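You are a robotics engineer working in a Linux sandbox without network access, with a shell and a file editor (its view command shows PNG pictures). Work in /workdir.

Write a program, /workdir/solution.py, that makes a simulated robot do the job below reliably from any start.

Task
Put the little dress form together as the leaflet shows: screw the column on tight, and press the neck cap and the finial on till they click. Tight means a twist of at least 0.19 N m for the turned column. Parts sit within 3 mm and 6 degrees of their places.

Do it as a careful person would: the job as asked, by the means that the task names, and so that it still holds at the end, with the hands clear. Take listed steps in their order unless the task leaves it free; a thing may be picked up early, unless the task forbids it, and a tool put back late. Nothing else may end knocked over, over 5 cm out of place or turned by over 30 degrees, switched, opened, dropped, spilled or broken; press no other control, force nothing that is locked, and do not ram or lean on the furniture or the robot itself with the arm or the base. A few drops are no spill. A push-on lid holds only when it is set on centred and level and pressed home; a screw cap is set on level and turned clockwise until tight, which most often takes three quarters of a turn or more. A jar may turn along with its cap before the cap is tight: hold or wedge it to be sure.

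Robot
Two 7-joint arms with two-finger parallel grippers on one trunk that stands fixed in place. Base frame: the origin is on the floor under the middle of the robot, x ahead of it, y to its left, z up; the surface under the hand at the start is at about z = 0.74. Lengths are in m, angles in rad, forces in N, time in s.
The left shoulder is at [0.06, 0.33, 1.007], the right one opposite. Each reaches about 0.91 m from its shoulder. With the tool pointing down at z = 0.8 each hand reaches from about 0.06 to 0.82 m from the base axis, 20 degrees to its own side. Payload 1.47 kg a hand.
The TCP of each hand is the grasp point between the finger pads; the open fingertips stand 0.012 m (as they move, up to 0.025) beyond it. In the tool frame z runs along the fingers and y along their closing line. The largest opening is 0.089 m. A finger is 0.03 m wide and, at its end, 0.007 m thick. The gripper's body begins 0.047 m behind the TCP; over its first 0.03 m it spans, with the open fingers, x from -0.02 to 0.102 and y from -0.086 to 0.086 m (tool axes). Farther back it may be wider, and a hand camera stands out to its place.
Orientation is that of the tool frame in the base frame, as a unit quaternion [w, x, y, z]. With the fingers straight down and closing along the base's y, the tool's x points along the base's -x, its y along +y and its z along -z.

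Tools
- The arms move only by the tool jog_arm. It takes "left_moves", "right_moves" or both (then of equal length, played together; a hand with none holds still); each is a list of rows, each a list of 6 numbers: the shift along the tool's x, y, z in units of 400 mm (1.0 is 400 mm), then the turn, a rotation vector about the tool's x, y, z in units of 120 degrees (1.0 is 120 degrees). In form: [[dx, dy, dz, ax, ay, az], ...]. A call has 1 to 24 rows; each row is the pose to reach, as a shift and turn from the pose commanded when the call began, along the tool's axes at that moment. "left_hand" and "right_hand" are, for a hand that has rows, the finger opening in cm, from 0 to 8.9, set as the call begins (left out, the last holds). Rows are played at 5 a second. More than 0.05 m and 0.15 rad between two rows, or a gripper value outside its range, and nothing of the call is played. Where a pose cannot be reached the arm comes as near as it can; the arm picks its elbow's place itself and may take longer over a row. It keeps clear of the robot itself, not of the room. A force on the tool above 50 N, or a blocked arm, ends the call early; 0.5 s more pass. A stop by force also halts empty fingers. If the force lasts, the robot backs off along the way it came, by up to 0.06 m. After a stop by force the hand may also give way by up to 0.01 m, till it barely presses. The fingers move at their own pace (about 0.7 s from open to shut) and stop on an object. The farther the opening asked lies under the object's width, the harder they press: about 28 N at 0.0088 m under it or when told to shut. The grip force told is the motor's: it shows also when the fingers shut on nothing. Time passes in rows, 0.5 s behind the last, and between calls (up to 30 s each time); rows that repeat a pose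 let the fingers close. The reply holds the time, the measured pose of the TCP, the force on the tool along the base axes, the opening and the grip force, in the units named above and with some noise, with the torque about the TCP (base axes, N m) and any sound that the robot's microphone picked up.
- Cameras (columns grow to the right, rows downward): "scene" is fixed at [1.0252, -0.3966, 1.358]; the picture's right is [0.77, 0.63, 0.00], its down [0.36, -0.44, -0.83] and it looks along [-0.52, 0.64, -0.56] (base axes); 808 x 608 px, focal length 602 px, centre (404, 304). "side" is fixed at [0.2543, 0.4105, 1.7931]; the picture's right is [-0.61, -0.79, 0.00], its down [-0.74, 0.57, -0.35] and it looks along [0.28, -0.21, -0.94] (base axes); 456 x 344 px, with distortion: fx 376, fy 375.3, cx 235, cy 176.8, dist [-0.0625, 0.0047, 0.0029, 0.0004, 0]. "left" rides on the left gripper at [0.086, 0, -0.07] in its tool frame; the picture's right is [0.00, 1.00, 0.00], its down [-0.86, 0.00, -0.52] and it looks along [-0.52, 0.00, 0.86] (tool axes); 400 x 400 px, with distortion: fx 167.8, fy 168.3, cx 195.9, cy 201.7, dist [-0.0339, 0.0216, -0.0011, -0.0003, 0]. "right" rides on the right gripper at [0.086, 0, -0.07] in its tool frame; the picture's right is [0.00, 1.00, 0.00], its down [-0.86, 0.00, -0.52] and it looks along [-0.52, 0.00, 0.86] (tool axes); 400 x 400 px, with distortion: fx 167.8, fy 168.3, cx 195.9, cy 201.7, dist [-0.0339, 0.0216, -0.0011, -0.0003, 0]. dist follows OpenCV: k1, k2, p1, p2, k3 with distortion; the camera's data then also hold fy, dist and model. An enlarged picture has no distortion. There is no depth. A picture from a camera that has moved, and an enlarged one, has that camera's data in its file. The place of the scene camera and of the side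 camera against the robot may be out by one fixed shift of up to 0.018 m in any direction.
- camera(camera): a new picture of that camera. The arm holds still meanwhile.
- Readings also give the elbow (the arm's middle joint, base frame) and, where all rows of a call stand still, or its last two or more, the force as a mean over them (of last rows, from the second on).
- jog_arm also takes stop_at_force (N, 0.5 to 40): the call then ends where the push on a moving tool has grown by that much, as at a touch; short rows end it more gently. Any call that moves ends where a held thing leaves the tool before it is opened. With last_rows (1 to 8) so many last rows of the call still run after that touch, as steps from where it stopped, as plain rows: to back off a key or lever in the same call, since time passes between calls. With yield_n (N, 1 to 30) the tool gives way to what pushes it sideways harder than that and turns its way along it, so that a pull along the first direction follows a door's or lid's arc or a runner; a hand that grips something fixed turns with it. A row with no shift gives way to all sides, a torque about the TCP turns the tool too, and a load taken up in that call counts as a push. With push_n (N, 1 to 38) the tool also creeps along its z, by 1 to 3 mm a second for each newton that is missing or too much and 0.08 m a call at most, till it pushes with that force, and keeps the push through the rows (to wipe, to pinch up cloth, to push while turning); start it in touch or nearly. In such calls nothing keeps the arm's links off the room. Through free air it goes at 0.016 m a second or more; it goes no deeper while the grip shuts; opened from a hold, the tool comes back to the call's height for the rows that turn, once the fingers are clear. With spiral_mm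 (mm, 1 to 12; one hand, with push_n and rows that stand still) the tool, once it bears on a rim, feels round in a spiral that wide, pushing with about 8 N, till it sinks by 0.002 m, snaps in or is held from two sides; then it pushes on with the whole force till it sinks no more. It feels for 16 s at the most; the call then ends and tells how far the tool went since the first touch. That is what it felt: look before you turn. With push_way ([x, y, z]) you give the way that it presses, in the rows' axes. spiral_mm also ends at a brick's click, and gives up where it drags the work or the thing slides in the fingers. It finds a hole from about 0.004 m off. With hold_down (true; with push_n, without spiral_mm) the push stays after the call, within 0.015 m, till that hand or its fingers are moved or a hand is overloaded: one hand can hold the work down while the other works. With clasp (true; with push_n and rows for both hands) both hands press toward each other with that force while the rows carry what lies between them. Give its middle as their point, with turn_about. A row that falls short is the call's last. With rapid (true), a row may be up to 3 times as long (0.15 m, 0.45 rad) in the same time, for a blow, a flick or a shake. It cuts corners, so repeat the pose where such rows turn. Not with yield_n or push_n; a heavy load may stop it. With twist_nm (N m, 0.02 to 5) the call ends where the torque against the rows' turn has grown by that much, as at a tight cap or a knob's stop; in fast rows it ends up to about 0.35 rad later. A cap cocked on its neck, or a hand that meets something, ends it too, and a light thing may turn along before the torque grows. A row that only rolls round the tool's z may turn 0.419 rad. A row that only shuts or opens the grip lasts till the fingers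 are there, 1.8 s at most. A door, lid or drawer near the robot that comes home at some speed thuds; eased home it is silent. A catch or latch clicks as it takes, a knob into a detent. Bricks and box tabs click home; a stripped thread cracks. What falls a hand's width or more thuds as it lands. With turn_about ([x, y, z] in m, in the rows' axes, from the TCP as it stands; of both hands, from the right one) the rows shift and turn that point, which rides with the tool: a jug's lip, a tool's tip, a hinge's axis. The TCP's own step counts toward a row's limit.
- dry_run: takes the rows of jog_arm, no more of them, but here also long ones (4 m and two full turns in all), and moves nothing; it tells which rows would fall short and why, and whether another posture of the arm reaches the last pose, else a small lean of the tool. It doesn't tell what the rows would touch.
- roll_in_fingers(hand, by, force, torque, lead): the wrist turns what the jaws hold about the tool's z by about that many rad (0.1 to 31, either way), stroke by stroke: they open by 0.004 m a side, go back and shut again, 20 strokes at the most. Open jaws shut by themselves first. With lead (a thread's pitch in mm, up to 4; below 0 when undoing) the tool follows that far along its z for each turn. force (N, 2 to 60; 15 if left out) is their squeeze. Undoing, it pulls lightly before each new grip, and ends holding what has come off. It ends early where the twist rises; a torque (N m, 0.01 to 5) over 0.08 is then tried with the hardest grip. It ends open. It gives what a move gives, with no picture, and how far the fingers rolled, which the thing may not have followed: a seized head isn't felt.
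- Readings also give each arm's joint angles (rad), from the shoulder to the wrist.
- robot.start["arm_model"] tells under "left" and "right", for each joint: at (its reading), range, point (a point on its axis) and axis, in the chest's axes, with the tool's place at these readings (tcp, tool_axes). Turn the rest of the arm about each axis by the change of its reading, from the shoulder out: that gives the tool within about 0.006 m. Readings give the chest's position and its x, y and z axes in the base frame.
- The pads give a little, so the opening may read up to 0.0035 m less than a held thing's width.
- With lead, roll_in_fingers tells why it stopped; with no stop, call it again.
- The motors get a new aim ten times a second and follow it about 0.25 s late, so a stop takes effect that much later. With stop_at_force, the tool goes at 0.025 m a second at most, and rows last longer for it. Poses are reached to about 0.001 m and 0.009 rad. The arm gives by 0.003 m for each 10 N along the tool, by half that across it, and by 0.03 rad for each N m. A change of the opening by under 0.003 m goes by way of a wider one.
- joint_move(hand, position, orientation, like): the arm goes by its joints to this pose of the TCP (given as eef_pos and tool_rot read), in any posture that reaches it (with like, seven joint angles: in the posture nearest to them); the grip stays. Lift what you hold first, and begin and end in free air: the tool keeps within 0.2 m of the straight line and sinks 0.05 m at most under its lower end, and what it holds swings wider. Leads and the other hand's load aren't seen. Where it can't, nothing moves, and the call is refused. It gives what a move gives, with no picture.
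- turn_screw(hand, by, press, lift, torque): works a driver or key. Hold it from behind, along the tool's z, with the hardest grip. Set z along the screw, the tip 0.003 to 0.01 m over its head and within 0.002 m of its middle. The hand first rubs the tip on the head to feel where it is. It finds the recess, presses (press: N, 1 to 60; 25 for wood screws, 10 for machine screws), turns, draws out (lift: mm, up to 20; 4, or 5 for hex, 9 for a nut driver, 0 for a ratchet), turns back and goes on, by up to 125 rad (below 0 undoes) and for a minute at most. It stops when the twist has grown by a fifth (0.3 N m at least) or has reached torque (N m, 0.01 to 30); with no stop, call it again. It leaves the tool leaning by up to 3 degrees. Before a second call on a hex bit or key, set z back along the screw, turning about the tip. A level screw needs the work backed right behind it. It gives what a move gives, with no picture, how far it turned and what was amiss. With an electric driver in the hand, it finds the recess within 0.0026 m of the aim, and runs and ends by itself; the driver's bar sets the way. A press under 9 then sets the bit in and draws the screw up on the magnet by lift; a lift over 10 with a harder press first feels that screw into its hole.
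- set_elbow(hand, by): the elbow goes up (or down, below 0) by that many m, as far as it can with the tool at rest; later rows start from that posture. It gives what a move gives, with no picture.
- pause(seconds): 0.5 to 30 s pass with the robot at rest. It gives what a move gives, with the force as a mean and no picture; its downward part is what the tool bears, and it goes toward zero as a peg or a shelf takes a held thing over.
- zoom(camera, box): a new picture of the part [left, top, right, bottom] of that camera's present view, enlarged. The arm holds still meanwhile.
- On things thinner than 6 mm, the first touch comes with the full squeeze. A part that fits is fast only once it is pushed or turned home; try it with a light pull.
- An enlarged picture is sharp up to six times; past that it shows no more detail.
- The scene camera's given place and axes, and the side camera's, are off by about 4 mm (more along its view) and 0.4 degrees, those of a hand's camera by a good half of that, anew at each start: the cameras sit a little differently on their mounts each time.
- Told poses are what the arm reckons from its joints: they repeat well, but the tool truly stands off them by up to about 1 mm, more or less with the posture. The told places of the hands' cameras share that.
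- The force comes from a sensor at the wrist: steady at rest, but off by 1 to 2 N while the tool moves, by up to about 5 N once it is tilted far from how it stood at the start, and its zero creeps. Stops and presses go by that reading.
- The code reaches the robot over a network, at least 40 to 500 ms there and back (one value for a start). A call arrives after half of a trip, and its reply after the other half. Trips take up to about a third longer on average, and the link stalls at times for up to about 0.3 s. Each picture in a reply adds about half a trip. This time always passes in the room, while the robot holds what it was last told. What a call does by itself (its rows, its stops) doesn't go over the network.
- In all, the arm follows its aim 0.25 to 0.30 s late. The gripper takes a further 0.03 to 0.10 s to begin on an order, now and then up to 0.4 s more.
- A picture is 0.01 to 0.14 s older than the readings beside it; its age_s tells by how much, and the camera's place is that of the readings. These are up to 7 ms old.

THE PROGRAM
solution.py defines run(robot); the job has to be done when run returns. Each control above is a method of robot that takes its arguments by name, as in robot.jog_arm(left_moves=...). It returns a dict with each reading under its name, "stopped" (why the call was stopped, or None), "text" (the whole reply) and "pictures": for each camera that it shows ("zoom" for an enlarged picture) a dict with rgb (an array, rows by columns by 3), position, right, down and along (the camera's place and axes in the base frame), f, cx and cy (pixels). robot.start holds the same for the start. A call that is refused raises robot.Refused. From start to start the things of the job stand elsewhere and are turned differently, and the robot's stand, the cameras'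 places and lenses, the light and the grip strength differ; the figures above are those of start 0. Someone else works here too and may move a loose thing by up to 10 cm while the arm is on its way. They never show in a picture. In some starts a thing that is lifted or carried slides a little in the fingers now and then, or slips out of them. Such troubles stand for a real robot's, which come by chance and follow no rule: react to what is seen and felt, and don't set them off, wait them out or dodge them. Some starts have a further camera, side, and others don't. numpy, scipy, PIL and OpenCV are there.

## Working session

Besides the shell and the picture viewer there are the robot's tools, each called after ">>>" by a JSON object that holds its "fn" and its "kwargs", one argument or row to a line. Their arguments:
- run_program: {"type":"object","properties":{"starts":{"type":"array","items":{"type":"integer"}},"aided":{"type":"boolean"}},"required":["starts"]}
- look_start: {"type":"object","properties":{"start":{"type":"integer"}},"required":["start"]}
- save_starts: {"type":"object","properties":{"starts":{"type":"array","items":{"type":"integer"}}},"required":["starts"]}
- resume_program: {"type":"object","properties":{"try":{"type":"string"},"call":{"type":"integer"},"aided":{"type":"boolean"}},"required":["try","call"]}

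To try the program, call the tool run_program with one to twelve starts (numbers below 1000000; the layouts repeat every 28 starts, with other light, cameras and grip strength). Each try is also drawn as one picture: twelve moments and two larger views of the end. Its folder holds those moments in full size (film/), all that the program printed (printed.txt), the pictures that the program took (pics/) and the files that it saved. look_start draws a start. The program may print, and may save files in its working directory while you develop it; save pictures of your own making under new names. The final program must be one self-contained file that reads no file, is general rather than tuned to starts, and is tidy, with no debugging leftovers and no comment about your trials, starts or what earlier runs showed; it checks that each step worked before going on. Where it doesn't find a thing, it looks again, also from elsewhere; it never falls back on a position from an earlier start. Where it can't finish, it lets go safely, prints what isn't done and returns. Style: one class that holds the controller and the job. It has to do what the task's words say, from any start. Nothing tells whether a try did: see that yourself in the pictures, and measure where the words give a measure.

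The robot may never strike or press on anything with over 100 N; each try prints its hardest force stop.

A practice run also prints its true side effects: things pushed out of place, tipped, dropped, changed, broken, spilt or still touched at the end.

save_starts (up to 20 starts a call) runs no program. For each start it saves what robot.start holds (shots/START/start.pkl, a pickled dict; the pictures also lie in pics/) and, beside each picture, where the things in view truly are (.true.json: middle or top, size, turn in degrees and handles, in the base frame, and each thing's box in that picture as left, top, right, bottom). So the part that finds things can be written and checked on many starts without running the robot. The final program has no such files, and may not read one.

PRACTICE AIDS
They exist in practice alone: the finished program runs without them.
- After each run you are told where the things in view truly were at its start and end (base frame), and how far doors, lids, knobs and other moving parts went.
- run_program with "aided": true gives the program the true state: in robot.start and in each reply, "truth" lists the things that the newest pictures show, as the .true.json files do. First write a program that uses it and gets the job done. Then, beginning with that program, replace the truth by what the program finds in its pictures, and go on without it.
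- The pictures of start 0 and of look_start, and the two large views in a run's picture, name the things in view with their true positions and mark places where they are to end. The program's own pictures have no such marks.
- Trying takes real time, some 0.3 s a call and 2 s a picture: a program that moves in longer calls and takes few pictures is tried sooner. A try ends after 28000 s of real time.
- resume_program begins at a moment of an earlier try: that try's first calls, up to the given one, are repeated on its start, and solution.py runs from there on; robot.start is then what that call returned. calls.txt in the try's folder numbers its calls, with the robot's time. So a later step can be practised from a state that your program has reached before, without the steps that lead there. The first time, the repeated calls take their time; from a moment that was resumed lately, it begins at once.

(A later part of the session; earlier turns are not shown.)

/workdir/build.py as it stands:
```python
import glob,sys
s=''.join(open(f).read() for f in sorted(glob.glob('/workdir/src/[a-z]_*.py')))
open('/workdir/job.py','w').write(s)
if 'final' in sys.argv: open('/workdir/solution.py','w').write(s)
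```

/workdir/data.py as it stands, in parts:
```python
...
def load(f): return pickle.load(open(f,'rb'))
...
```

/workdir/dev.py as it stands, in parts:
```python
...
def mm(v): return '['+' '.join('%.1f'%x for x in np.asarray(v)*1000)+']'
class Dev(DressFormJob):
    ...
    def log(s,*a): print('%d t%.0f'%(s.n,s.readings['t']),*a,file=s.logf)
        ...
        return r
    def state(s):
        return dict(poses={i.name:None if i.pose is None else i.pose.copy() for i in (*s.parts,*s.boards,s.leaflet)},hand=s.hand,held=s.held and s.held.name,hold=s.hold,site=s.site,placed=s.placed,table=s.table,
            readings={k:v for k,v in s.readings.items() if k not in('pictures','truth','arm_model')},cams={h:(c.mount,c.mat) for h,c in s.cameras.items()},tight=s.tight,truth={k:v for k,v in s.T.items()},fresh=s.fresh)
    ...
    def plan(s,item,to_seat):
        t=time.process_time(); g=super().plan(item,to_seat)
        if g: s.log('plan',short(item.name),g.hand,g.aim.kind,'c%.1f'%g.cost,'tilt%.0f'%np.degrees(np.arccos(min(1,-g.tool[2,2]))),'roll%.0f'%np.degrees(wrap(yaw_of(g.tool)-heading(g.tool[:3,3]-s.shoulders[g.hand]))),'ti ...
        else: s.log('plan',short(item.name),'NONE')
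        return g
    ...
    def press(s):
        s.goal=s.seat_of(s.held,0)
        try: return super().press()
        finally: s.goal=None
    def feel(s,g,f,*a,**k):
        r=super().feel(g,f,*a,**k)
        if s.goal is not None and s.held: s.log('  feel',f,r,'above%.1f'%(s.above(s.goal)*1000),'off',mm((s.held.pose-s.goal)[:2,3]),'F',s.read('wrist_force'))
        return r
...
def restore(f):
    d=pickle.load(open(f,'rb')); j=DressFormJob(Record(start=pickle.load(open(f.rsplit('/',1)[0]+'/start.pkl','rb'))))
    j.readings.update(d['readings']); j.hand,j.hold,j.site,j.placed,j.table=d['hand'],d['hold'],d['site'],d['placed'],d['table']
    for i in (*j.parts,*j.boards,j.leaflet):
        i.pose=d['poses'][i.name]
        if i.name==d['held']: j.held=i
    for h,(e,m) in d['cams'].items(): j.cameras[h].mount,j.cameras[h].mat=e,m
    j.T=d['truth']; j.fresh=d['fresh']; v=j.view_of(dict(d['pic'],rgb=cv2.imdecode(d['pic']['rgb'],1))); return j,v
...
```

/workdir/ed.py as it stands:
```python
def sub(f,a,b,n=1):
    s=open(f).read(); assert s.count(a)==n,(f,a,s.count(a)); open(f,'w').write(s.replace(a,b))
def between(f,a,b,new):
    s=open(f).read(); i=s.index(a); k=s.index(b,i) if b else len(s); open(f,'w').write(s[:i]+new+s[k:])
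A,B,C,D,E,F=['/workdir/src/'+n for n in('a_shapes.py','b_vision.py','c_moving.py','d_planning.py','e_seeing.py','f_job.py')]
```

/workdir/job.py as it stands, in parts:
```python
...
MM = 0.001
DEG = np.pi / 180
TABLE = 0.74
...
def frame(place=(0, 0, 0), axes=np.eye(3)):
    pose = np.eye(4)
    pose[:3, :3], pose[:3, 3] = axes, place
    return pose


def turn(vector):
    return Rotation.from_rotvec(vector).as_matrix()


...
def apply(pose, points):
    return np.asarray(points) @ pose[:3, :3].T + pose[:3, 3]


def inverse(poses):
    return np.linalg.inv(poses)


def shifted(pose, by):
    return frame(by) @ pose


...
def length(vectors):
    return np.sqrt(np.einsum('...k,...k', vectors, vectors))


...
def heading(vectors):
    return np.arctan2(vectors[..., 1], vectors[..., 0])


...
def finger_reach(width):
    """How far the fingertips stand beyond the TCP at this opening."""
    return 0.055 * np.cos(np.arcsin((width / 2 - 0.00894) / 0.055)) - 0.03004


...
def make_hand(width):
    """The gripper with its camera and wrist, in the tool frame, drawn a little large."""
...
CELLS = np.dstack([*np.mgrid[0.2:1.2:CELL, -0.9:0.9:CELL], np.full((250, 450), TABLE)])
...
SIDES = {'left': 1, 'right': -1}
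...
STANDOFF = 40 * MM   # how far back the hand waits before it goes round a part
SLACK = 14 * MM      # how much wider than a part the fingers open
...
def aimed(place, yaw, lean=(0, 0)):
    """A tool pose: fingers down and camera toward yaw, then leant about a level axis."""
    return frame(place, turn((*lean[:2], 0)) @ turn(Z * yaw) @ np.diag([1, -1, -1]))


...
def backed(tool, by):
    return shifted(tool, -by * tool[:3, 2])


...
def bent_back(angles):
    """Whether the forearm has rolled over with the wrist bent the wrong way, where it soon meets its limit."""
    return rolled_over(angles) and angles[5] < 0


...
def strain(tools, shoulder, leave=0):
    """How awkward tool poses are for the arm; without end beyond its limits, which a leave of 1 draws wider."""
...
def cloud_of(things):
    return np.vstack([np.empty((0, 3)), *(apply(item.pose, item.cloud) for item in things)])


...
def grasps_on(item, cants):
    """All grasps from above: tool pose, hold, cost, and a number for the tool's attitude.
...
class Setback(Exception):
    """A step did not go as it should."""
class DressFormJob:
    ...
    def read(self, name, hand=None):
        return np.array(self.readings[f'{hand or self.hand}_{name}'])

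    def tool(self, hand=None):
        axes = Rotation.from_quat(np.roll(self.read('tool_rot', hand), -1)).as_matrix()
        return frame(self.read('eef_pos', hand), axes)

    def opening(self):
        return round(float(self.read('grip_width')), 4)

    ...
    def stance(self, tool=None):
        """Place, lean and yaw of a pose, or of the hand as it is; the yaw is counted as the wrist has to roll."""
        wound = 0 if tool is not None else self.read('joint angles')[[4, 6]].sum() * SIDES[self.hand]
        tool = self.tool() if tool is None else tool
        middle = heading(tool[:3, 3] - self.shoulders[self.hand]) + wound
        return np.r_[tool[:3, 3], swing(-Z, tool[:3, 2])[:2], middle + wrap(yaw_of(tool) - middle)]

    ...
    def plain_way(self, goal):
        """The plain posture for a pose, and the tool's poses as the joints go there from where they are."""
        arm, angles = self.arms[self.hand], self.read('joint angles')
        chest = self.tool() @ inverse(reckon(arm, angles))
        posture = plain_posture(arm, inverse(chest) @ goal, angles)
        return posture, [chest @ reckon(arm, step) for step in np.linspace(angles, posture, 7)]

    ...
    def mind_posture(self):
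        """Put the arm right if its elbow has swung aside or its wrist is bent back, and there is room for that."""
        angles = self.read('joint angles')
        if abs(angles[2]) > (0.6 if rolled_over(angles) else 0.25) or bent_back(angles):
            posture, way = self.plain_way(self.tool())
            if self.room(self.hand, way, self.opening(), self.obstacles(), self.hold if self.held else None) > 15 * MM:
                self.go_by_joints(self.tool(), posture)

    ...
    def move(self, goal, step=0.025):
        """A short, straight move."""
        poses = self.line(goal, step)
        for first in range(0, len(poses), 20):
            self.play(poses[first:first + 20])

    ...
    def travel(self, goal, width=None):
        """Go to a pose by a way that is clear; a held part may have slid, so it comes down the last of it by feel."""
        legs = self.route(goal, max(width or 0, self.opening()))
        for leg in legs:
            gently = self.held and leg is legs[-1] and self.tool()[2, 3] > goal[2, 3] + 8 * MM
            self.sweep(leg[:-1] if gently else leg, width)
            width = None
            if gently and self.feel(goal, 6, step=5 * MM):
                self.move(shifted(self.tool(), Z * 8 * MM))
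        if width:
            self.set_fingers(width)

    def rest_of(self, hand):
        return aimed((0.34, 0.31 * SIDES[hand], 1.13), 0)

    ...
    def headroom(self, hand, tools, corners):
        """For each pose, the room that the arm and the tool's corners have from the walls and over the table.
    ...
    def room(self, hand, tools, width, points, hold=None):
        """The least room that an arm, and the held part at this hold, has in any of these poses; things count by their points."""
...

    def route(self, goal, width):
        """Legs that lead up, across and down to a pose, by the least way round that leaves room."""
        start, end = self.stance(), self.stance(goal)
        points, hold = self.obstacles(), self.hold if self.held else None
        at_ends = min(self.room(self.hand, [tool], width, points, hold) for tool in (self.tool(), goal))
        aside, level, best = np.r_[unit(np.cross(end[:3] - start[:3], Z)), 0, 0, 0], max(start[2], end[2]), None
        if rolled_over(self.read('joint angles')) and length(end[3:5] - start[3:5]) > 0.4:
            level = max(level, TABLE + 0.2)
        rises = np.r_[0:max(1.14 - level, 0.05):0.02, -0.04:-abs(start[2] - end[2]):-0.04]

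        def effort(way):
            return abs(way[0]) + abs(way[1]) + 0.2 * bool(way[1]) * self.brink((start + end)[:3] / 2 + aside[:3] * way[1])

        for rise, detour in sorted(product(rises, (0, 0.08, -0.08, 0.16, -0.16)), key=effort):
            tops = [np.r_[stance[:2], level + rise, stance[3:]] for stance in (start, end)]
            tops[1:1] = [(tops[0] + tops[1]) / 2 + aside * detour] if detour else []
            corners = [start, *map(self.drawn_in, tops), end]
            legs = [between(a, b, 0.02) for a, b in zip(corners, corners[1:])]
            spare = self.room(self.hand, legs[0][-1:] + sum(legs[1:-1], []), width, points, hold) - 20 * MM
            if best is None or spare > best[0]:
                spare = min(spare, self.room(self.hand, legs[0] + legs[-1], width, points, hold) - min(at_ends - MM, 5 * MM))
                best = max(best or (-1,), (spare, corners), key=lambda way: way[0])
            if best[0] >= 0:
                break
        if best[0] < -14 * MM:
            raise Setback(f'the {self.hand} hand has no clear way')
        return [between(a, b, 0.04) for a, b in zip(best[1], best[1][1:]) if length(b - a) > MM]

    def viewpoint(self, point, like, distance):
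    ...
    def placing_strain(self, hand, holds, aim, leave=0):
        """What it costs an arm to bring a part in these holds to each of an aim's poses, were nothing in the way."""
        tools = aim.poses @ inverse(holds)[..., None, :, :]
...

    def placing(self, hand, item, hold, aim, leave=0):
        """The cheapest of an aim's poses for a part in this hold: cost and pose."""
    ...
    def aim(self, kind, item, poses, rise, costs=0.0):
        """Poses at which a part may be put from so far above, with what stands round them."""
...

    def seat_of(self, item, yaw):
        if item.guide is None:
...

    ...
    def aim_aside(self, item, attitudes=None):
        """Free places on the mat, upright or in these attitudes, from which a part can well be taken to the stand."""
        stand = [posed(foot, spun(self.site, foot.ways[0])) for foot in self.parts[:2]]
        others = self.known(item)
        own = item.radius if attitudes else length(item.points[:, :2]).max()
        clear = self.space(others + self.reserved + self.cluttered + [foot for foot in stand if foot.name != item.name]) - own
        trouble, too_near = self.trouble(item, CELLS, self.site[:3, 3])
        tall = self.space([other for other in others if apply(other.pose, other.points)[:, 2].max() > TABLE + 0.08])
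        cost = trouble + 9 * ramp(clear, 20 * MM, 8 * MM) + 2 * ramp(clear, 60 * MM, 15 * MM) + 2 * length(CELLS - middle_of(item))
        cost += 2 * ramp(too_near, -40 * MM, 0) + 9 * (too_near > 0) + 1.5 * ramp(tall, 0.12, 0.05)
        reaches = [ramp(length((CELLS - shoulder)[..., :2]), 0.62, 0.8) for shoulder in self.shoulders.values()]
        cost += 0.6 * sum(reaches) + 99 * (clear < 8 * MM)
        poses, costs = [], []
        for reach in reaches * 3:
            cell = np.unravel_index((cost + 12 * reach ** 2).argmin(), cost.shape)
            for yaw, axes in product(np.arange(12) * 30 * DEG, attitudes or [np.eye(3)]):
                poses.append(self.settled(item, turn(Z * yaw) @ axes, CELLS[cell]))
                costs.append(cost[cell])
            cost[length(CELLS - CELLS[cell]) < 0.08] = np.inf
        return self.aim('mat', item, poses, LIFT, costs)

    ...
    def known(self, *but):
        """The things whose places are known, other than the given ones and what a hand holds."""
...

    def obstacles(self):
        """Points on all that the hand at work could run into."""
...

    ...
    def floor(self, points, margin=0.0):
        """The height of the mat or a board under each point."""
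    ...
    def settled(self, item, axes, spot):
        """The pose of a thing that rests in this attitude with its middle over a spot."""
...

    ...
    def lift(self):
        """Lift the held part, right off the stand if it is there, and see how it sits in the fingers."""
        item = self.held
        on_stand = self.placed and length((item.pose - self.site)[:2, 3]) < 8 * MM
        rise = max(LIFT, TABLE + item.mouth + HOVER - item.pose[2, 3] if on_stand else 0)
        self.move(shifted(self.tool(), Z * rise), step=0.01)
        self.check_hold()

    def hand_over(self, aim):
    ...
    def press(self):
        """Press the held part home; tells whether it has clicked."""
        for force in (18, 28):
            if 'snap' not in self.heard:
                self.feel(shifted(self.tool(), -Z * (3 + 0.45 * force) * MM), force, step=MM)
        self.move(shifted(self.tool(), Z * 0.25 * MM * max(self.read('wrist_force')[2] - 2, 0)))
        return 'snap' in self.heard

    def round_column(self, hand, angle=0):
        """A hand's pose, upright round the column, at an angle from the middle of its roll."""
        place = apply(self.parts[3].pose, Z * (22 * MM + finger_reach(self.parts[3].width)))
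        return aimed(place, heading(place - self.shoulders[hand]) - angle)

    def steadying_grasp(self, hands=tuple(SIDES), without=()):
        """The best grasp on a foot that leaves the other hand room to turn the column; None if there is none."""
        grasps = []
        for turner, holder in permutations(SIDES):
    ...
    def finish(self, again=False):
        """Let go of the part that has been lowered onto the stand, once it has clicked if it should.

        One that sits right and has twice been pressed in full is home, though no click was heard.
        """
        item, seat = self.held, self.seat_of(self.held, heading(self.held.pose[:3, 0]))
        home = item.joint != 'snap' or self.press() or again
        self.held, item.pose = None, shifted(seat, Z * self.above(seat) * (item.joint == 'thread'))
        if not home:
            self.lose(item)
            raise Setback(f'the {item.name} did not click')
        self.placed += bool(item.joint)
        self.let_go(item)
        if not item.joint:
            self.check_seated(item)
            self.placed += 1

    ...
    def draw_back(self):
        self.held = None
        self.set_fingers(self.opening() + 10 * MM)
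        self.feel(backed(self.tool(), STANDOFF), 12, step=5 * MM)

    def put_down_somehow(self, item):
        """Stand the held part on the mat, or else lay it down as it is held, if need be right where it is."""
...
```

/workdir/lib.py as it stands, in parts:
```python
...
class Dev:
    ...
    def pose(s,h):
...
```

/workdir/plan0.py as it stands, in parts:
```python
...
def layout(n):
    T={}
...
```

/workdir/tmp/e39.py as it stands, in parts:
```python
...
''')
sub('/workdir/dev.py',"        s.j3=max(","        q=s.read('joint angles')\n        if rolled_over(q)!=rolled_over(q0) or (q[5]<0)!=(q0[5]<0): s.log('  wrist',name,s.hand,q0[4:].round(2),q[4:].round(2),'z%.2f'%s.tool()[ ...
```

```bash
cd /workdir; for k in 38 7 13 6; do echo == $k; grep -E "DROP|SETBACK|END|wrist|found|  ! .*(reach|leant)" runs/025_start$k/log.txt | cut -c1-180 | head -24; done; awk '$1>=140 && $1<=175' runs/025_start38/log.txt | grep -v "joints\|Setback:" | cut -c1-200
```

```text
== 38
138 t244   wrist jog_arm right [-0.07  0.73  0.38] [-2.52  0.62  2.84] z0.83
147 t256 DROP turned column at [0.474 0.078 0.762]
151 t261 SETBACK the turned column does not show in the fingers as it should ['carry', 'lift', 'check_hold', 'measure_hold']
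155 t268   wrist jog_arm right [-2.4   0.07  2.58] [-2.46 -0.2   2.61] z0.94
167 t279   ! jog_arm right {} right hand out of reach, approached as far as the arm can: row 1 (row 1: joint 6, 7 at its end (1 is at the shoulder); short by 0.006 m and 0.017 rad)
169 t280   ! jog_arm right {} right hand out of reach, approached as far as the arm can: row 1 (row 1: joint 6, 7 at its end (1 is at the shoulder); short by 0.03 m and 0.0 rad) F 
176 t306   wrist joint_move right [-2.55 -1.5   2.89] [ 0.25  1.15 -0.11] z0.83
179 t310   found e[1.0 -0.2 0.1] t0.0/0
316 t593 DROP steel pole at [ 0.576 -0.069  0.829]
318 t596 SETBACK the steel pole slipped out of the fingers ['play', 'jog', 'send', 'mind_load']
324 t605   found e[0.4 -0.5 0.4] t0.2/0
449 t812 END placed 9 cpu71 pics 65 wall0.17 j3 0.97
== 7
168 t296 SETBACK the brass rosette slipped out of the fingers ['play', 'jog', 'send', 'mind_load']
174 t305   found e[1.7 0.9 0.3] t0.0/0
331 t625 DROP steel pole at [0.674 0.333 0.797]
333 t627 SETBACK the steel pole slipped out of the fingers ['play', 'jog', 'send', 'mind_load']
339 t636   found e[0.2 0.1 -1.2] t0.1/0
394 t726 DROP brass sleeve at [0.514 0.05  0.895]
396 t728 SETBACK the brass sleeve slipped out of the fingers ['play', 'jog', 'send', 'mind_load']
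402 t738   found e[-0.5 0.1 -0.5] t0.3/0
498 t911 END placed 9 cpu88 pics 78 wall0.24 j3 0.56
== 13
87 t160 SETBACK the cross foot slipped out of the fingers ['play', 'jog', 'send', 'mind_load']
123 t200   found e[9.8 4.8 -5.4] t0.0/9 y-3.7
209 t357 DROP turned column at [0.493 0.333 0.798]
211 t360 SETBACK the turned column slipped out of the fingers ['play', 'jog', 'send', 'mind_load']
217 t370   found e[0.5 -0.2 0.1] t0.0/0
468 t848 DROP neck cap at [0.546 0.02  0.999]
470 t851 SETBACK the neck cap slipped out of the fingers ['play', 'jog', 'send', 'mind_load']
476 t859   found e[0.7 -1.5 0.1] t0.2/0
524 t949 END placed 9 cpu99 pics 75 wall0.26 j3 0.74
== 6
198 t341 SETBACK the stand has turned ['assemble', 'advance', 'screw', 'hold_stand']
319 t614 DROP steel pole at [ 0.581 -0.053  0.85 ]
321 t616 SETBACK the steel pole slipped out of the fingers ['<genexpr>', 'jog', 'send', 'mind_load']
327 t625   found e[-0.4 0.7 -0.6] t0.0/0
351 t673 DROP brass sleeve at [ 0.558 -0.107  0.927]
353 t676 SETBACK the brass sleeve slipped out of the fingers ['play', 'jog', 'send', 'mind_load']
381 t708   found e[1.1 -0.6 -0.1] t0.0/180
507 t976 END placed 9 cpu152 pics 72 wall0.16 j3 0.53
140 t246   confirm True e[-0.6 0.8 0.7] t90.0/90 sc0.33
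147 t256 DROP turned column at [0.474 0.078 0.762]
151 t261   hold w26.4 f28 d [0.0 0.0 0.0] r0.0 e[5.2 5.1 9.7] t90.1/90 sc0.06
151 t261 SETBACK the turned column does not show in the fingers as it should ['carry', 'lift', 'check_hold', 'measure_hold']
155 t268   wrist jog_arm right [-2.4   0.07  2.58] [-2.46 -0.2   2.61] z0.94
167 t279   ! jog_arm right {} right hand out of reach, approached as far as the arm can: row 1 (row 1: joint 6, 7 at its end (1 is at the shoulder); short by 0.006 m and 0.017 rad) F [ 0.2 -0.6  0.2]
169 t280   ! jog_arm right {} right hand out of reach, approached as far as the arm can: row 1 (row 1: joint 6, 7 at its end (1 is at the shoulder); short by 0.03 m and 0.0 rad) F [ 0.5 -0.5 -0.3]
175 t300 search turned column
```

```bash
cd /workdir; awk '$1>=185 && $1<=215' runs/025_start6/log.txt | grep -v "joints\|Setback:" | cut -c1-170;  awk '$1>=412' runs/025_start6/log.txt | grep -v "joints\|Setback:\|recogn\|plan\|confirm" | cut -c1-170; cat > tmp/k1.py <<'E'
import pickle,glob
for f in sorted(glob.glob('runs/025_start6/s4[3-9]*.pkl')+glob.glob('runs/025_start6/s5*.pkl')):
    d=pickle.load(open(f,'rb')); T=d['truth']
    print(f[-24:],[(n[:7],T[n]['centre'],T[n].get('tilt')) for n in('studded foot','steel pole','linen torso') if n in d['fresh']])
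E
PYTHONPATH=$PYTHONPATH python tmp/k1.py
```

```text
187 t322   foot True d [-0.4 -0.7 -0.1] e[-0.5 0.0 -1.2] t0.2/0 y-0.5 sc0.86
191 t328   hold w26.9 f20 d [-0.0 -0.0 0.0] r0.1 e[-0.1 0.6 -0.8] t0.4/0 sc0.60
191 t328   foot True d [0.3 0.4 0.6] e[-0.2 0.4 -0.7] t0.2/0 y-0.4 sc0.77
193 t332   feel 4 True above3.6 off [-0.0 0.2] F [-0.5 -0.1  0.5]
195 t335   holder cross foot left c5.4 tilt60 camz0.87 tip [49.5 0.0 13.7] cpu3
198 t341   foot True d [-1.1 1.0 -0.2] e[-1.3 1.4 -0.8] t0.2/0 y-0.4 sc0.91
198 t341   guide turcol True d [-0.1 -0.2 -0.7] e[-1.3 1.2 -1.7] t0.0/0 sc0.62
198 t341   holder NONE cpu1
198 t341 SETBACK the stand has turned ['assemble', 'advance', 'screw', 'hold_stand']
201 t348   holder cross foot right c5.7 tilt38 camz-0.61 tip [-57.6 0.0 10.4] cpu2
208 t364   foot True d [0.4 -1.5 0.4] e[-0.9 -0.1 -0.5] t0.2/0 y-0.0 sc0.91
208 t364   guide turcol True d [-0.1 0.7 0.7] e[-1.0 0.4 -0.6] t0.0/0 sc0.67
208 t364   holder cross foot right c4.6 tilt60 camz0.87 tip [52.1 -0.0 15.2] cpu1
414 t822   guide stepol True d [0.1 0.1 -0.1] e[-1.2 0.6 -0.6] t0.0/0 sc0.86
414 t822   seated brasle e[-0.9 0.6 -0.6] t0.0/180 z [0.824, 0.846]
430 t846   hold w23.1 f20 d [0.0 -0.0 0.2] r0.3 e[-0.1 0.1 0.4] t0.5/0 y-0.4 sc0.49
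435 t857   foot True d [-0.2 -1.2 0.3] e[0.1 -0.8 -0.2] t0.2/0 y-0.1 sc0.92
435 t857   guide stepol True d [0.8 0.8 -0.0] e[-0.7 0.2 -0.3] t0.0/0 sc0.86
439 t864   hold w23.1 f20 d [-0.1 0.1 0.1] r0.3 e[-0.1 -0.8 0.3] t0.1/1 y-0.1 sc0.50
439 t864   guide stepol True d [0.0 0.0 -0.0] e[-0.7 0.2 -0.3] t0.0/0 sc0.00
443 t875   feel 4 True above-0.0 off [0.5 0.2] F [ 0.6  0.2 -0.4]
446 t878   guide stepol False d [0.0 0.0 0.0] e[0.3 -0.8 -0.3] t0.0/0 sc0.00
446 t878   seated lintor e[0.2 -0.8 -0.3] t0.6/0 y0.2 z [0.846, 0.996]
462 t902   hold w27.5 f20 d [0.0 0.1 -0.7] r0.0 e[-0.5 0.1 0.6] t0.2/1 sc0.75
465 t909   guide lintor True d [-0.2 0.5 -0.1] e[-0.1 -0.3 -0.4] t0.6/0 y0.5 sc0.54
468 t912   hold w27.5 f20 d [-0.1 -0.0 0.1] r0.0 e[-1.0 -0.8 0.5] t0.6/1 sc0.64
468 t912   guide lintor True d [0.1 0.1 0.6] e[-0.0 -0.4 0.2] t0.5/0 y0.6 sc0.47
472 t920   feel 4 True above0.4 off [0.6 -0.4] F [-0.1  0.1  0.5]
473 t924   ! jog_arm right {'stop_at_force': 18} heard: snap F [-0.4  0.  12.2]
473 t924   feel 18 False above-0.8 off [1.3 1.2] F [-0.4  0.  12.2]
492 t951   hold w17.6 f20 d [-0.1 0.0 -0.6] r0.0 e[-0.3 0.5 -0.2] t0.2/0 sc0.90
495 t956   guide neccap True d [2.5 -4.1 -0.0] e[-0.4 0.1 0.7] t0.0/1 sc0.87
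498 t960   hold w17.6 f20 d [-0.1 0.0 0.2] r0.0 e[-0.8 0.2 0.0] t0.4/1 sc0.75
498 t960   guide neccap True d [0.1 -0.2 0.0] e[-0.2 -0.1 0.7] t0.0/1 sc0.68
502 t967   ! jog_arm right {'stop_at_force': 4} heard: snap F [0.2 0.6 0.1]
502 t967   feel 4 True above-0.6 off [0.4 0.5] F [0.2 0.6 0.1]
507 t976 The dress form is together.
507 t976 END placed 9 cpu152 pics 72 wall0.16 j3 0.53
art6/s430_check_hold.pkl [('studded', [0.582, -0.054, 0.761], 0), ('steel p', [0.583, -0.054, 0.846], 0), ('linen t', [0.517, -0.187, 0.839], 0)]
art6/s435_find_stand.pkl [('studded', [0.582, -0.054, 0.761], 0), ('steel p', [0.583, -0.054, 0.846], 0), ('linen t', [0.521, 0.009, 0.864], 0)]
_start6/s439_line_up.pkl [('studded', [0.582, -0.054, 0.761], 0), ('steel p', [0.583, -0.054, 0.846], 0), ('linen t', [0.583, -0.053, 0.979], 1)]
t6/s446_check_seated.pkl [('studded', [0.582, -0.054, 0.761], 0), ('steel p', [0.582, -0.053, 0.846], 0), ('linen t', [0.582, -0.053, 0.921], 0)]
start6/s449_approach.pkl [('studded', [0.582, -0.054, 0.761], 0), ('steel p', [0.582, -0.053, 0.846], 0), ('linen t', [0.582, -0.053, 0.921], 0)]
start6/s452_approach.pkl [('studded', [0.582, -0.054, 0.761], 0), ('steel p', [0.582, -0.053, 0.846], 0), ('linen t', [0.582, -0.053, 0.921], 0)]
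art6/s462_check_hold.pkl [('studded', [0.582, -0.054, 0.761], 0), ('steel p', [0.582, -0.053, 0.846], 0), ('linen t', [0.582, -0.053, 0.921], 0)]
art6/s465_find_stand.pkl [('studded', [0.582, -0.054, 0.761], 0), ('steel p', [0.582, -0.053, 0.846], 0), ('linen t', [0.582, -0.053, 0.921], 0)]
_start6/s468_line_up.pkl [('studded', [0.582, -0.054, 0.761], 0), ('steel p', [0.582, -0.053, 0.846], 0), ('linen t', [0.582, -0.053, 0.921], 0)]
start6/s479_approach.pkl [('studded', [0.582, -0.054, 0.761], 0), ('steel p', [0.583, -0.055, 0.846], 2), ('linen t', [0.584, -0.057, 0.921], 1)]
start6/s482_approach.pkl [('studded', [0.582, -0.054, 0.761], 0), ('steel p', [0.583, -0.055, 0.846], 2), ('linen t', [0.584, -0.057, 0.921], 1)]
art6/s492_check_hold.pkl [('studded', [0.582, -0.054, 0.761], 0), ('steel p', [0.583, -0.055, 0.846], 2), ('linen t', [0.584, -0.057, 0.921], 1)]
art6/s495_find_stand.pkl [('studded', [0.582, -0.054, 0.761], 0), ('steel p', [0.583, -0.055, 0.846], 2), ('linen t', [0.584, -0.057, 0.921], 1)]
_start6/s498_line_up.pkl [('studded', [0.582, -0.054, 0.761], 0), ('steel p', [0.583, -0.055, 0.846], 2), ('linen t', [0.584, -0.057, 0.921], 1)]
```

```bash
cd /workdir; export OMP_NUM_THREADS=1 OPENBLAS_NUM_THREADS=1; ls runs/025_start5/s45* runs/025_start9/s19*; cat > tmp/k2.py <<'E'
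from dev import *
import glob
j,v=restore(glob.glob('runs/025_start5/s457*')[0]); it=j.parts[7]
it.pose=j.settled(it,turn(X*np.pi),np.array([0.716,-0.3,0.74]))
print(it.pose.round(3),[ (b.pose[:3,3].round(3),np.degrees(heading(b.pose[:3,0])).round()) for b in j.boards], j.floor(np.array([[0.716,-0.3,0.74],[0.69,-0.29,0.74]])))
a=j.aim_aside(it,[turn(Y*w*np.pi/2) for w in(-1,1)]); print(a.poses[::24,:3,3].round(3),a.costs[::24].round(1))
tools,holds,costs,att=grasps_on(it,(0,))
tilt=np.degrees(np.arccos(-tools[:,2,2])).round(); print(len(tools),Counter(tilt))
for h in SIDES:
    c=costs+strain(tools,j.shoulders[h]); on=j.placing_strain(h,holds,a).min(1)
    corners=make_hand(it.width).points; hr=j.headroom(h,tools,corners)
    ok=np.isfinite(c+on); print(h,np.isfinite(c).sum(),np.isfinite(on).sum(),ok.sum(),(ok&(hr>0.003)).sum(), Counter(tilt[ok&(hr>0.003)]))
    for k in np.flatnonzero(ok&(hr>0.003))[:400:40]:
        print('  ',tilt[k],mm(apply(inverse(holds[k]),Z*finger_reach(it.width))),'hr%.1f'%(hr[k]*1000),j.placing(h,it,holds[k],a)[0], j.room(h,[tools[k]],it.width+SLACK,cloud_of(j.known(it))))
E
python tmp/k2.py
```

```text
runs/025_start5/s451_look_toward.pkl
runs/025_start5/s454_approach.pkl
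runs/025_start5/s457_approach.pkl
runs/025_start9/s191_find_stand.pkl
runs/025_start9/s195_line_up.pkl
[[ 1.     0.     0.     0.716]
 [ 0.    -1.    -0.    -0.3  ]
 [ 0.     0.    -1.     0.761]
 [ 0.     0.     0.     1.   ]] [(array([0.621, 0.284, 0.739]), np.float64(-90.0)), (array([ 0.592, -0.189,  0.739]), np.float64(-84.0))] [0.74 0.74]
[[ 0.674  0.46   0.754]
 [ 0.69  -0.348  0.754]
 [ 0.59   0.46   0.754]
 [ 0.61  -0.36   0.754]
 [ 0.638  0.532  0.754]
 [ 0.682 -0.428  0.754]] [2.1 0.9 2.2 1.  2.3 1.1]
15600 Counter({np.float64(15.0): 1920, np.float64(30.0): 1920, np.float64(38.0): 1920, np.float64(8.0): 1840, np.float64(23.0): 1840, np.float64(45.0): 1680, np.float64(60.0): 1680, np.float64(52.0): 1610, np.float64(0.0): 920, np.float64(7.0): 80, np.float64(22.0): 80, np.float64(53.0): 70, np.float64(nan): 1, np.float64(nan): 1, np.float64(nan): 1, np.float64(nan): 1, np.float64(nan): 1, np.float64(nan): 1, np.float64(nan): 1, np.float64(nan): 1, np.float64(nan): 1, np.float64(nan): 1, np.float64(nan): 1, np.float64(nan): 1, np.float64(nan): 1, np.float64(nan): 1, np.float64(nan): 1, np.float64(nan): 1, np.float64(nan): 1, np.float64(nan): 1, np.float64(nan): 1, np.float64(nan): 1, np.float64(nan): 1, np.float64(nan): 1, np.float64(nan): 1, np.float64(nan): 1, np.float64(nan): 1, np.float64(nan): 1, np.float64(nan): 1, np.float64(nan): 1, np.float64(nan): 1, np.float64(nan): 1, np.float64(nan): 1, np.float64(nan): 1, np.float64(nan): 1, np.float64(nan): 1, np.float64(nan): 1, np.float64(nan): 1, np.float64(nan): 1, np.float64(nan): 1, np.float64(nan): 1, np.float64(nan): 1})
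left 0 8880 0 0 Counter()
right 8369 8880 3640 227 Counter({np.float64(30.0): 94, np.float64(38.0): 60, np.float64(45.0): 36, np.float64(52.0): 25, np.float64(60.0): 12})
   30.0 [4.8 0.0 13.0] hr3.9 inf 0.006723439941481391
   30.0 [-9.9 0.0 11.8] hr7.5 inf 0.010326325624451238
   60.0 [7.2 0.0 7.2] hr4.4 inf 0.006019413355701664
   38.0 [9.5 0.0 10.5] hr6.9 inf 0.009488409337583437
   52.0 [8.1 0.0 8.2] hr5.8 inf 0.007851277398409184
   30.0 [9.2 0.0 10.5] hr11.4 inf 0.01422343994148123/workdir/tmp/k2.py:8: RuntimeWarning: invalid value encountered in arccos
  tilt=np.degrees(np.arccos(-tools[:,2,2])).round(); print(len(tools),Counter(tilt))
```

```bash
cd /workdir; export OMP_NUM_THREADS=1 OPENBLAS_NUM_THREADS=1; cat > tmp/e43.py <<'E'
from ed import *
sub(C,"aimed((0.34, 0.31 * SIDES[hand], 1.13), 0)","aimed((0.32, 0.32 * SIDES[hand], 1.24), 0)")
sub(C,'''        legs = self.route(goal, max(width or 0, self.opening()))
''','''        widest = max(width or 0, self.opening())
        legs = self.route(goal, widest, self.obstacles())
        if legs is None:
            legs = self.route(goal, widest, cloud_of(self.known()))
        if legs is None:
            raise Setback(f'the {self.hand} hand has no clear way')
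''')
sub(D,'''    def route(self, goal, width):
        """Legs that lead up, across and down to a pose, by the least way round that leaves room."""
        start, end = self.stance(), self.stance(goal)
        points, hold = self.obstacles(), self.hold if self.held else None
''','''    def route(self, goal, width, points):
        """Legs that lead up, across and down to a pose, by the least way round that keeps off the points; or None."""
        start, end, hold = self.stance(), self.stance(goal), self.hold if self.held else None
''')
sub(D,'''        if best[0] < -14 * MM:
            raise Setback(f'the {self.hand} hand has no clear way')
        return [between(a, b, 0.04) for a, b in zip(best[1], best[1][1:]) if length(b - a) > MM]
''','''        legs = [between(a, b, 0.04) for a, b in zip(best[1], best[1][1:]) if length(b - a) > MM]
        return legs if best[0] > -14 * MM else None
''')
sub(D,"poses.append(self.settled(item, turn(Z * yaw) @ axes, CELLS[cell]))","poses.append(shifted(self.settled(item, turn(Z * yaw) @ axes, CELLS[cell]), Z * 5 * MM * bool(attitudes)))")
sub(F,'''        self.move(shifted(self.tool(), Z * 0.25 * MM * max(self.read('wrist_force')[2] - 2, 0)))
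        return 'snap' in self.heard
''','''        self.move(shifted(self.tool(), Z * 0.25 * MM * max(self.read('wrist_force')[2] - 2, 0)))
        return 'snap' in self.heard

    def straighten(self):
        """The pole has some play: if the form leans, bring its top back over its feet."""
        lean = (self.parts[0].pose - self.held.pose)[:3, 3] * (1, 1, 0)
        if 2 * MM < length(lean) < 8 * MM:
            self.move(shifted(self.tool(), lean), step=MM)
            for item in self.parts[6:self.placed]:
                item.pose = shifted(item.pose, lean)
''')
sub(F,'''        item, seat = self.held, self.seat_of(self.held, heading(self.held.pose[:3, 0]))
        home = item.joint != 'snap' or self.press() or again
''','''        item = self.held
        home = item.joint != 'snap' or self.press() or again
        if home and item.joint == 'snap':
            self.straighten()
        seat = self.seat_of(item, heading(item.pose[:3, 0]))
''')
sub(F,'''        self.feel(backed(self.tool(), STANDOFF), 12, step=5 * MM)
''','''        self.feel(backed(self.tool(), STANDOFF), 12, step=5 * MM)
        self.feel(shifted(self.tool(), Z * 15 * MM), 8, step=5 * MM)
''')
sub('/workdir/dev.py',"    def state(s):","""    def mind_posture(s):
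        q=s.read('joint angles'); n=s.n; super().mind_posture()
        if bent_back(q) and bent_back(s.read('joint angles')):
            p,way=s.plain_way(s.tool()); s.log('  bent',q.round(2),'want',p.round(2),'room%.0f'%(1000*s.room(s.hand,way,s.opening(),s.obstacles(),s.hold if s.held else None)),'swing%.2f'%max(length((w-way[0])[:3,3]) for w in way),'called',s.n-n)
    def state(s):""")
E
python tmp/e43.py; python build.py; cat > tmp/rests.py <<'E'
from plan0 import *
n=3
j=DressFormJob(Record(start=pickle.load(open(f'/workdir/shots/{n}/start.pkl','rb')))); T=layout(n); j.resting=lambda h:True
j.table=np.array([[0.41,-0.65],[1.1,0.56]]); j.site=frame((0.56,0,TABLE))
for k in map(int,sys.argv[1:]):
    it=j.parts[k]
    for p in j.parts: p.pose=None
    j.placed=0
    for p in j.parts[:k]: p.pose=j.seat_of(p,np.pi/2*(p is j.parts[1])); j.placed+=1
    for rest in it.rests:
        if rest==0: continue
        out=[]; t0=time.time()
        for spot,yaw in product(((0.5,0.25),(0.76,-0.2)),(0,90,180,270)):
            it.pose=j.settled(it,turn(Z*(yaw+20)*DEG)@turn(X*rest),np.array([*spot,TABLE]))
            g=j.plan(it,True); out.append('NONE' if g is None else '%s%s%.0f'%(g.hand[0],g.aim.kind,g.cost))
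        print(it.name,round(np.degrees(rest)),out,'%.0fs'%(time.time()-t0),flush=True)
E
(timeout 570 python tmp/rests.py 7 8 2 5 > tmp/pa.txt 2>&1 &  timeout 570 python tmp/rests.py 3 4 6 0 1 > tmp/pb.txt 2>&1; wait); cat tmp/pa.txt tmp/pb.txt
```

```text
neck cap 46 ['lseat2', 'lseat2', 'lseat2', 'lseat3', 'rseat3', 'rseat3', 'rseat3', 'rseat3'] 2s
neck cap 90 ['lseat4', 'lseat4', 'lseat5', 'lseat5', 'rseat6', 'NONE', 'rseat5', 'rseat5'] 3s
neck cap 180 ['lmat7', 'lmat7', 'lmat7', 'lmat7', 'rmat7', 'rmat7', 'rmat7', 'rmat7'] 5s
brass finial 90 ['lmat6', 'lseat7', 'lseat6', 'lseat5', 'rseat7', 'NONE', 'rmat7', 'rseat6'] 4s
brass finial 105 ['NONE', 'lmat8', 'lseat8', 'lseat7', 'NONE', 'NONE', 'NONE', 'rseat8'] 10s
brass rosette 25 ['lseat3', 'lseat3', 'lseat3', 'lseat3', 'rseat4', 'rseat4', 'rseat4', 'rseat3'] 38s
brass rosette 90 ['NONE', 'NONE', 'NONE', 'NONE', 'NONE', 'NONE', 'NONE', 'NONE'] 125s
brass sleeve 90 ['lseat5', 'lseat5', 'lseat5', 'lseat5', 'rseat7', 'rseat5', 'rseat7', 'rseat5'] 6s
turned column 90 ['lseat4', 'lseat4', 'lseat4', 'lseat4', 'rseat6', 'NONE', 'rseat5', 'rseat4'] 5s
turned column 180 ['lmat4', 'lmat4', 'lmat4', 'lmat4', 'rmat4', 'rmat4', 'rmat4', 'rmat4'] 7s
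steel pole 90 ['lseat6', 'lseat6', 'lseat6', 'lseat6', 'rseat7', 'rseat7', 'rseat7', 'rseat7'] 3s
linen torso 89 ['lmat5', 'lmat5', 'lmat5', 'lmat5', 'rmat6', 'NONE', 'lmat5', 'rmat5'] 7s
linen torso -91 ['lmat5', 'lmat5', 'lmat5', 'lmat5', 'lmat6', 'rmat6', 'rmat7', 'NONE'] 4s
studded foot 90 ['lair3', 'lair3', 'lair3', 'lair3', 'rair4', 'rair4', 'rair3', 'NONE'] 3s
cross foot 90 ['lair3', 'lair4', 'lair4', 'lair3', 'rair4', 'rair5', 'rair4', 'rair5'] 3s
cross foot 180 ['lair3', 'lair3', 'lair3', 'lair3', 'rair4', 'rair4', 'rair4', 'rair4'] 13s
```

```bash
cd /workdir && ls && wc -l src/*.py && cat build.py && cat drop.py && cat ed.py
```

```text
__pycache__
build.py
col.py
data.py
dev.py
drop.py
dv.py
ed.py
exp1.py
exp2.py
exp3.py
job.py
lib.py
mont.py
off.py
pics
pk.py
plan0.py
rect.py
runs
shots
solution.py
src
start0
t1.py
t10.py
t11.py
t12.py
t13.py
t14.py
t15.py
t16.py
t2.py
t3.py
t4.py
t5.py
t6.py
t7.py
t8.py
t9.py
tab.py
tmp
tune.py
   326 src/a_shapes.py
   503 src/b_vision.py
   200 src/c_moving.py
   291 src/d_planning.py
   345 src/e_seeing.py
   485 src/f_job.py
  2150 total
import glob,sys
s=''.join(open(f).read() for f in sorted(glob.glob('/workdir/src/[a-z]_*.py')))
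open('/workdir/job.py','w').write(s)
if 'final' in sys.argv: open('/workdir/solution.py','w').write(s)
from dev import *
import dev,os,re
class Drop(Dev):
    def __init__(s,robot):
        super().__init__(robot)
        seed=int(robot.start['pictures']['scene']['rgb'].sum())%100000; r=np.random.default_rng(seed+SALT)
        s.drops={int(k):int(r.integers(1,8)) for k in r.choice(9,COUNT,replace=False,p=np.array(P)/sum(P))}; s.log('drops',s.drops,os.getcwd())
    def send(s,steps,width=None,**o):
        k=next((k for k,p in enumerate(s.parts) if p is s.held),None)
        if k in s.drops and width is None and length(np.array(steps)[-1,:3])>0.004:
            s.drops[k]-=1
            if s.drops[k]==0:
                del s.drops[k]; n=len(steps)//3
                if n: s.call('jog_arm',**{s.hand+'_moves':(np.array(steps[:n])/np.repeat((0.4,120*DEG),3)).tolist()},**o)
                s.log('DROP',s.held.name,'at',(s.tool()@s.hold)[:3,3].round(3))
                s.call('jog_arm',**{s.hand+'_moves':[[0]*6]*2,s.hand+'_hand':s.opening()*100+0.5})
                super().send([np.zeros(6)],0); return super().send(np.array(steps)[n:]-(steps[n-1] if n else 0),width,**o)
        return super().send(steps,width,**o)
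SALT,COUNT,P=1,2,[2,1,1,4,2,2,0.5,2,0.5]
def run(robot): dev.run(robot,Drop)
def sub(f,a,b,n=1):
    s=open(f).read(); assert s.count(a)==n,(f,a,s.count(a)); open(f,'w').write(s.replace(a,b))
def between(f,a,b,new):
    s=open(f).read(); i=s.index(a); k=s.index(b,i) if b else len(s); open(f,'w').write(s[:i]+new+s[k:])
A,B,C,D,E,F=['/workdir/src/'+n for n in('a_shapes.py','b_vision.py','c_moving.py','d_planning.py','e_seeing.py','f_job.py')]
```

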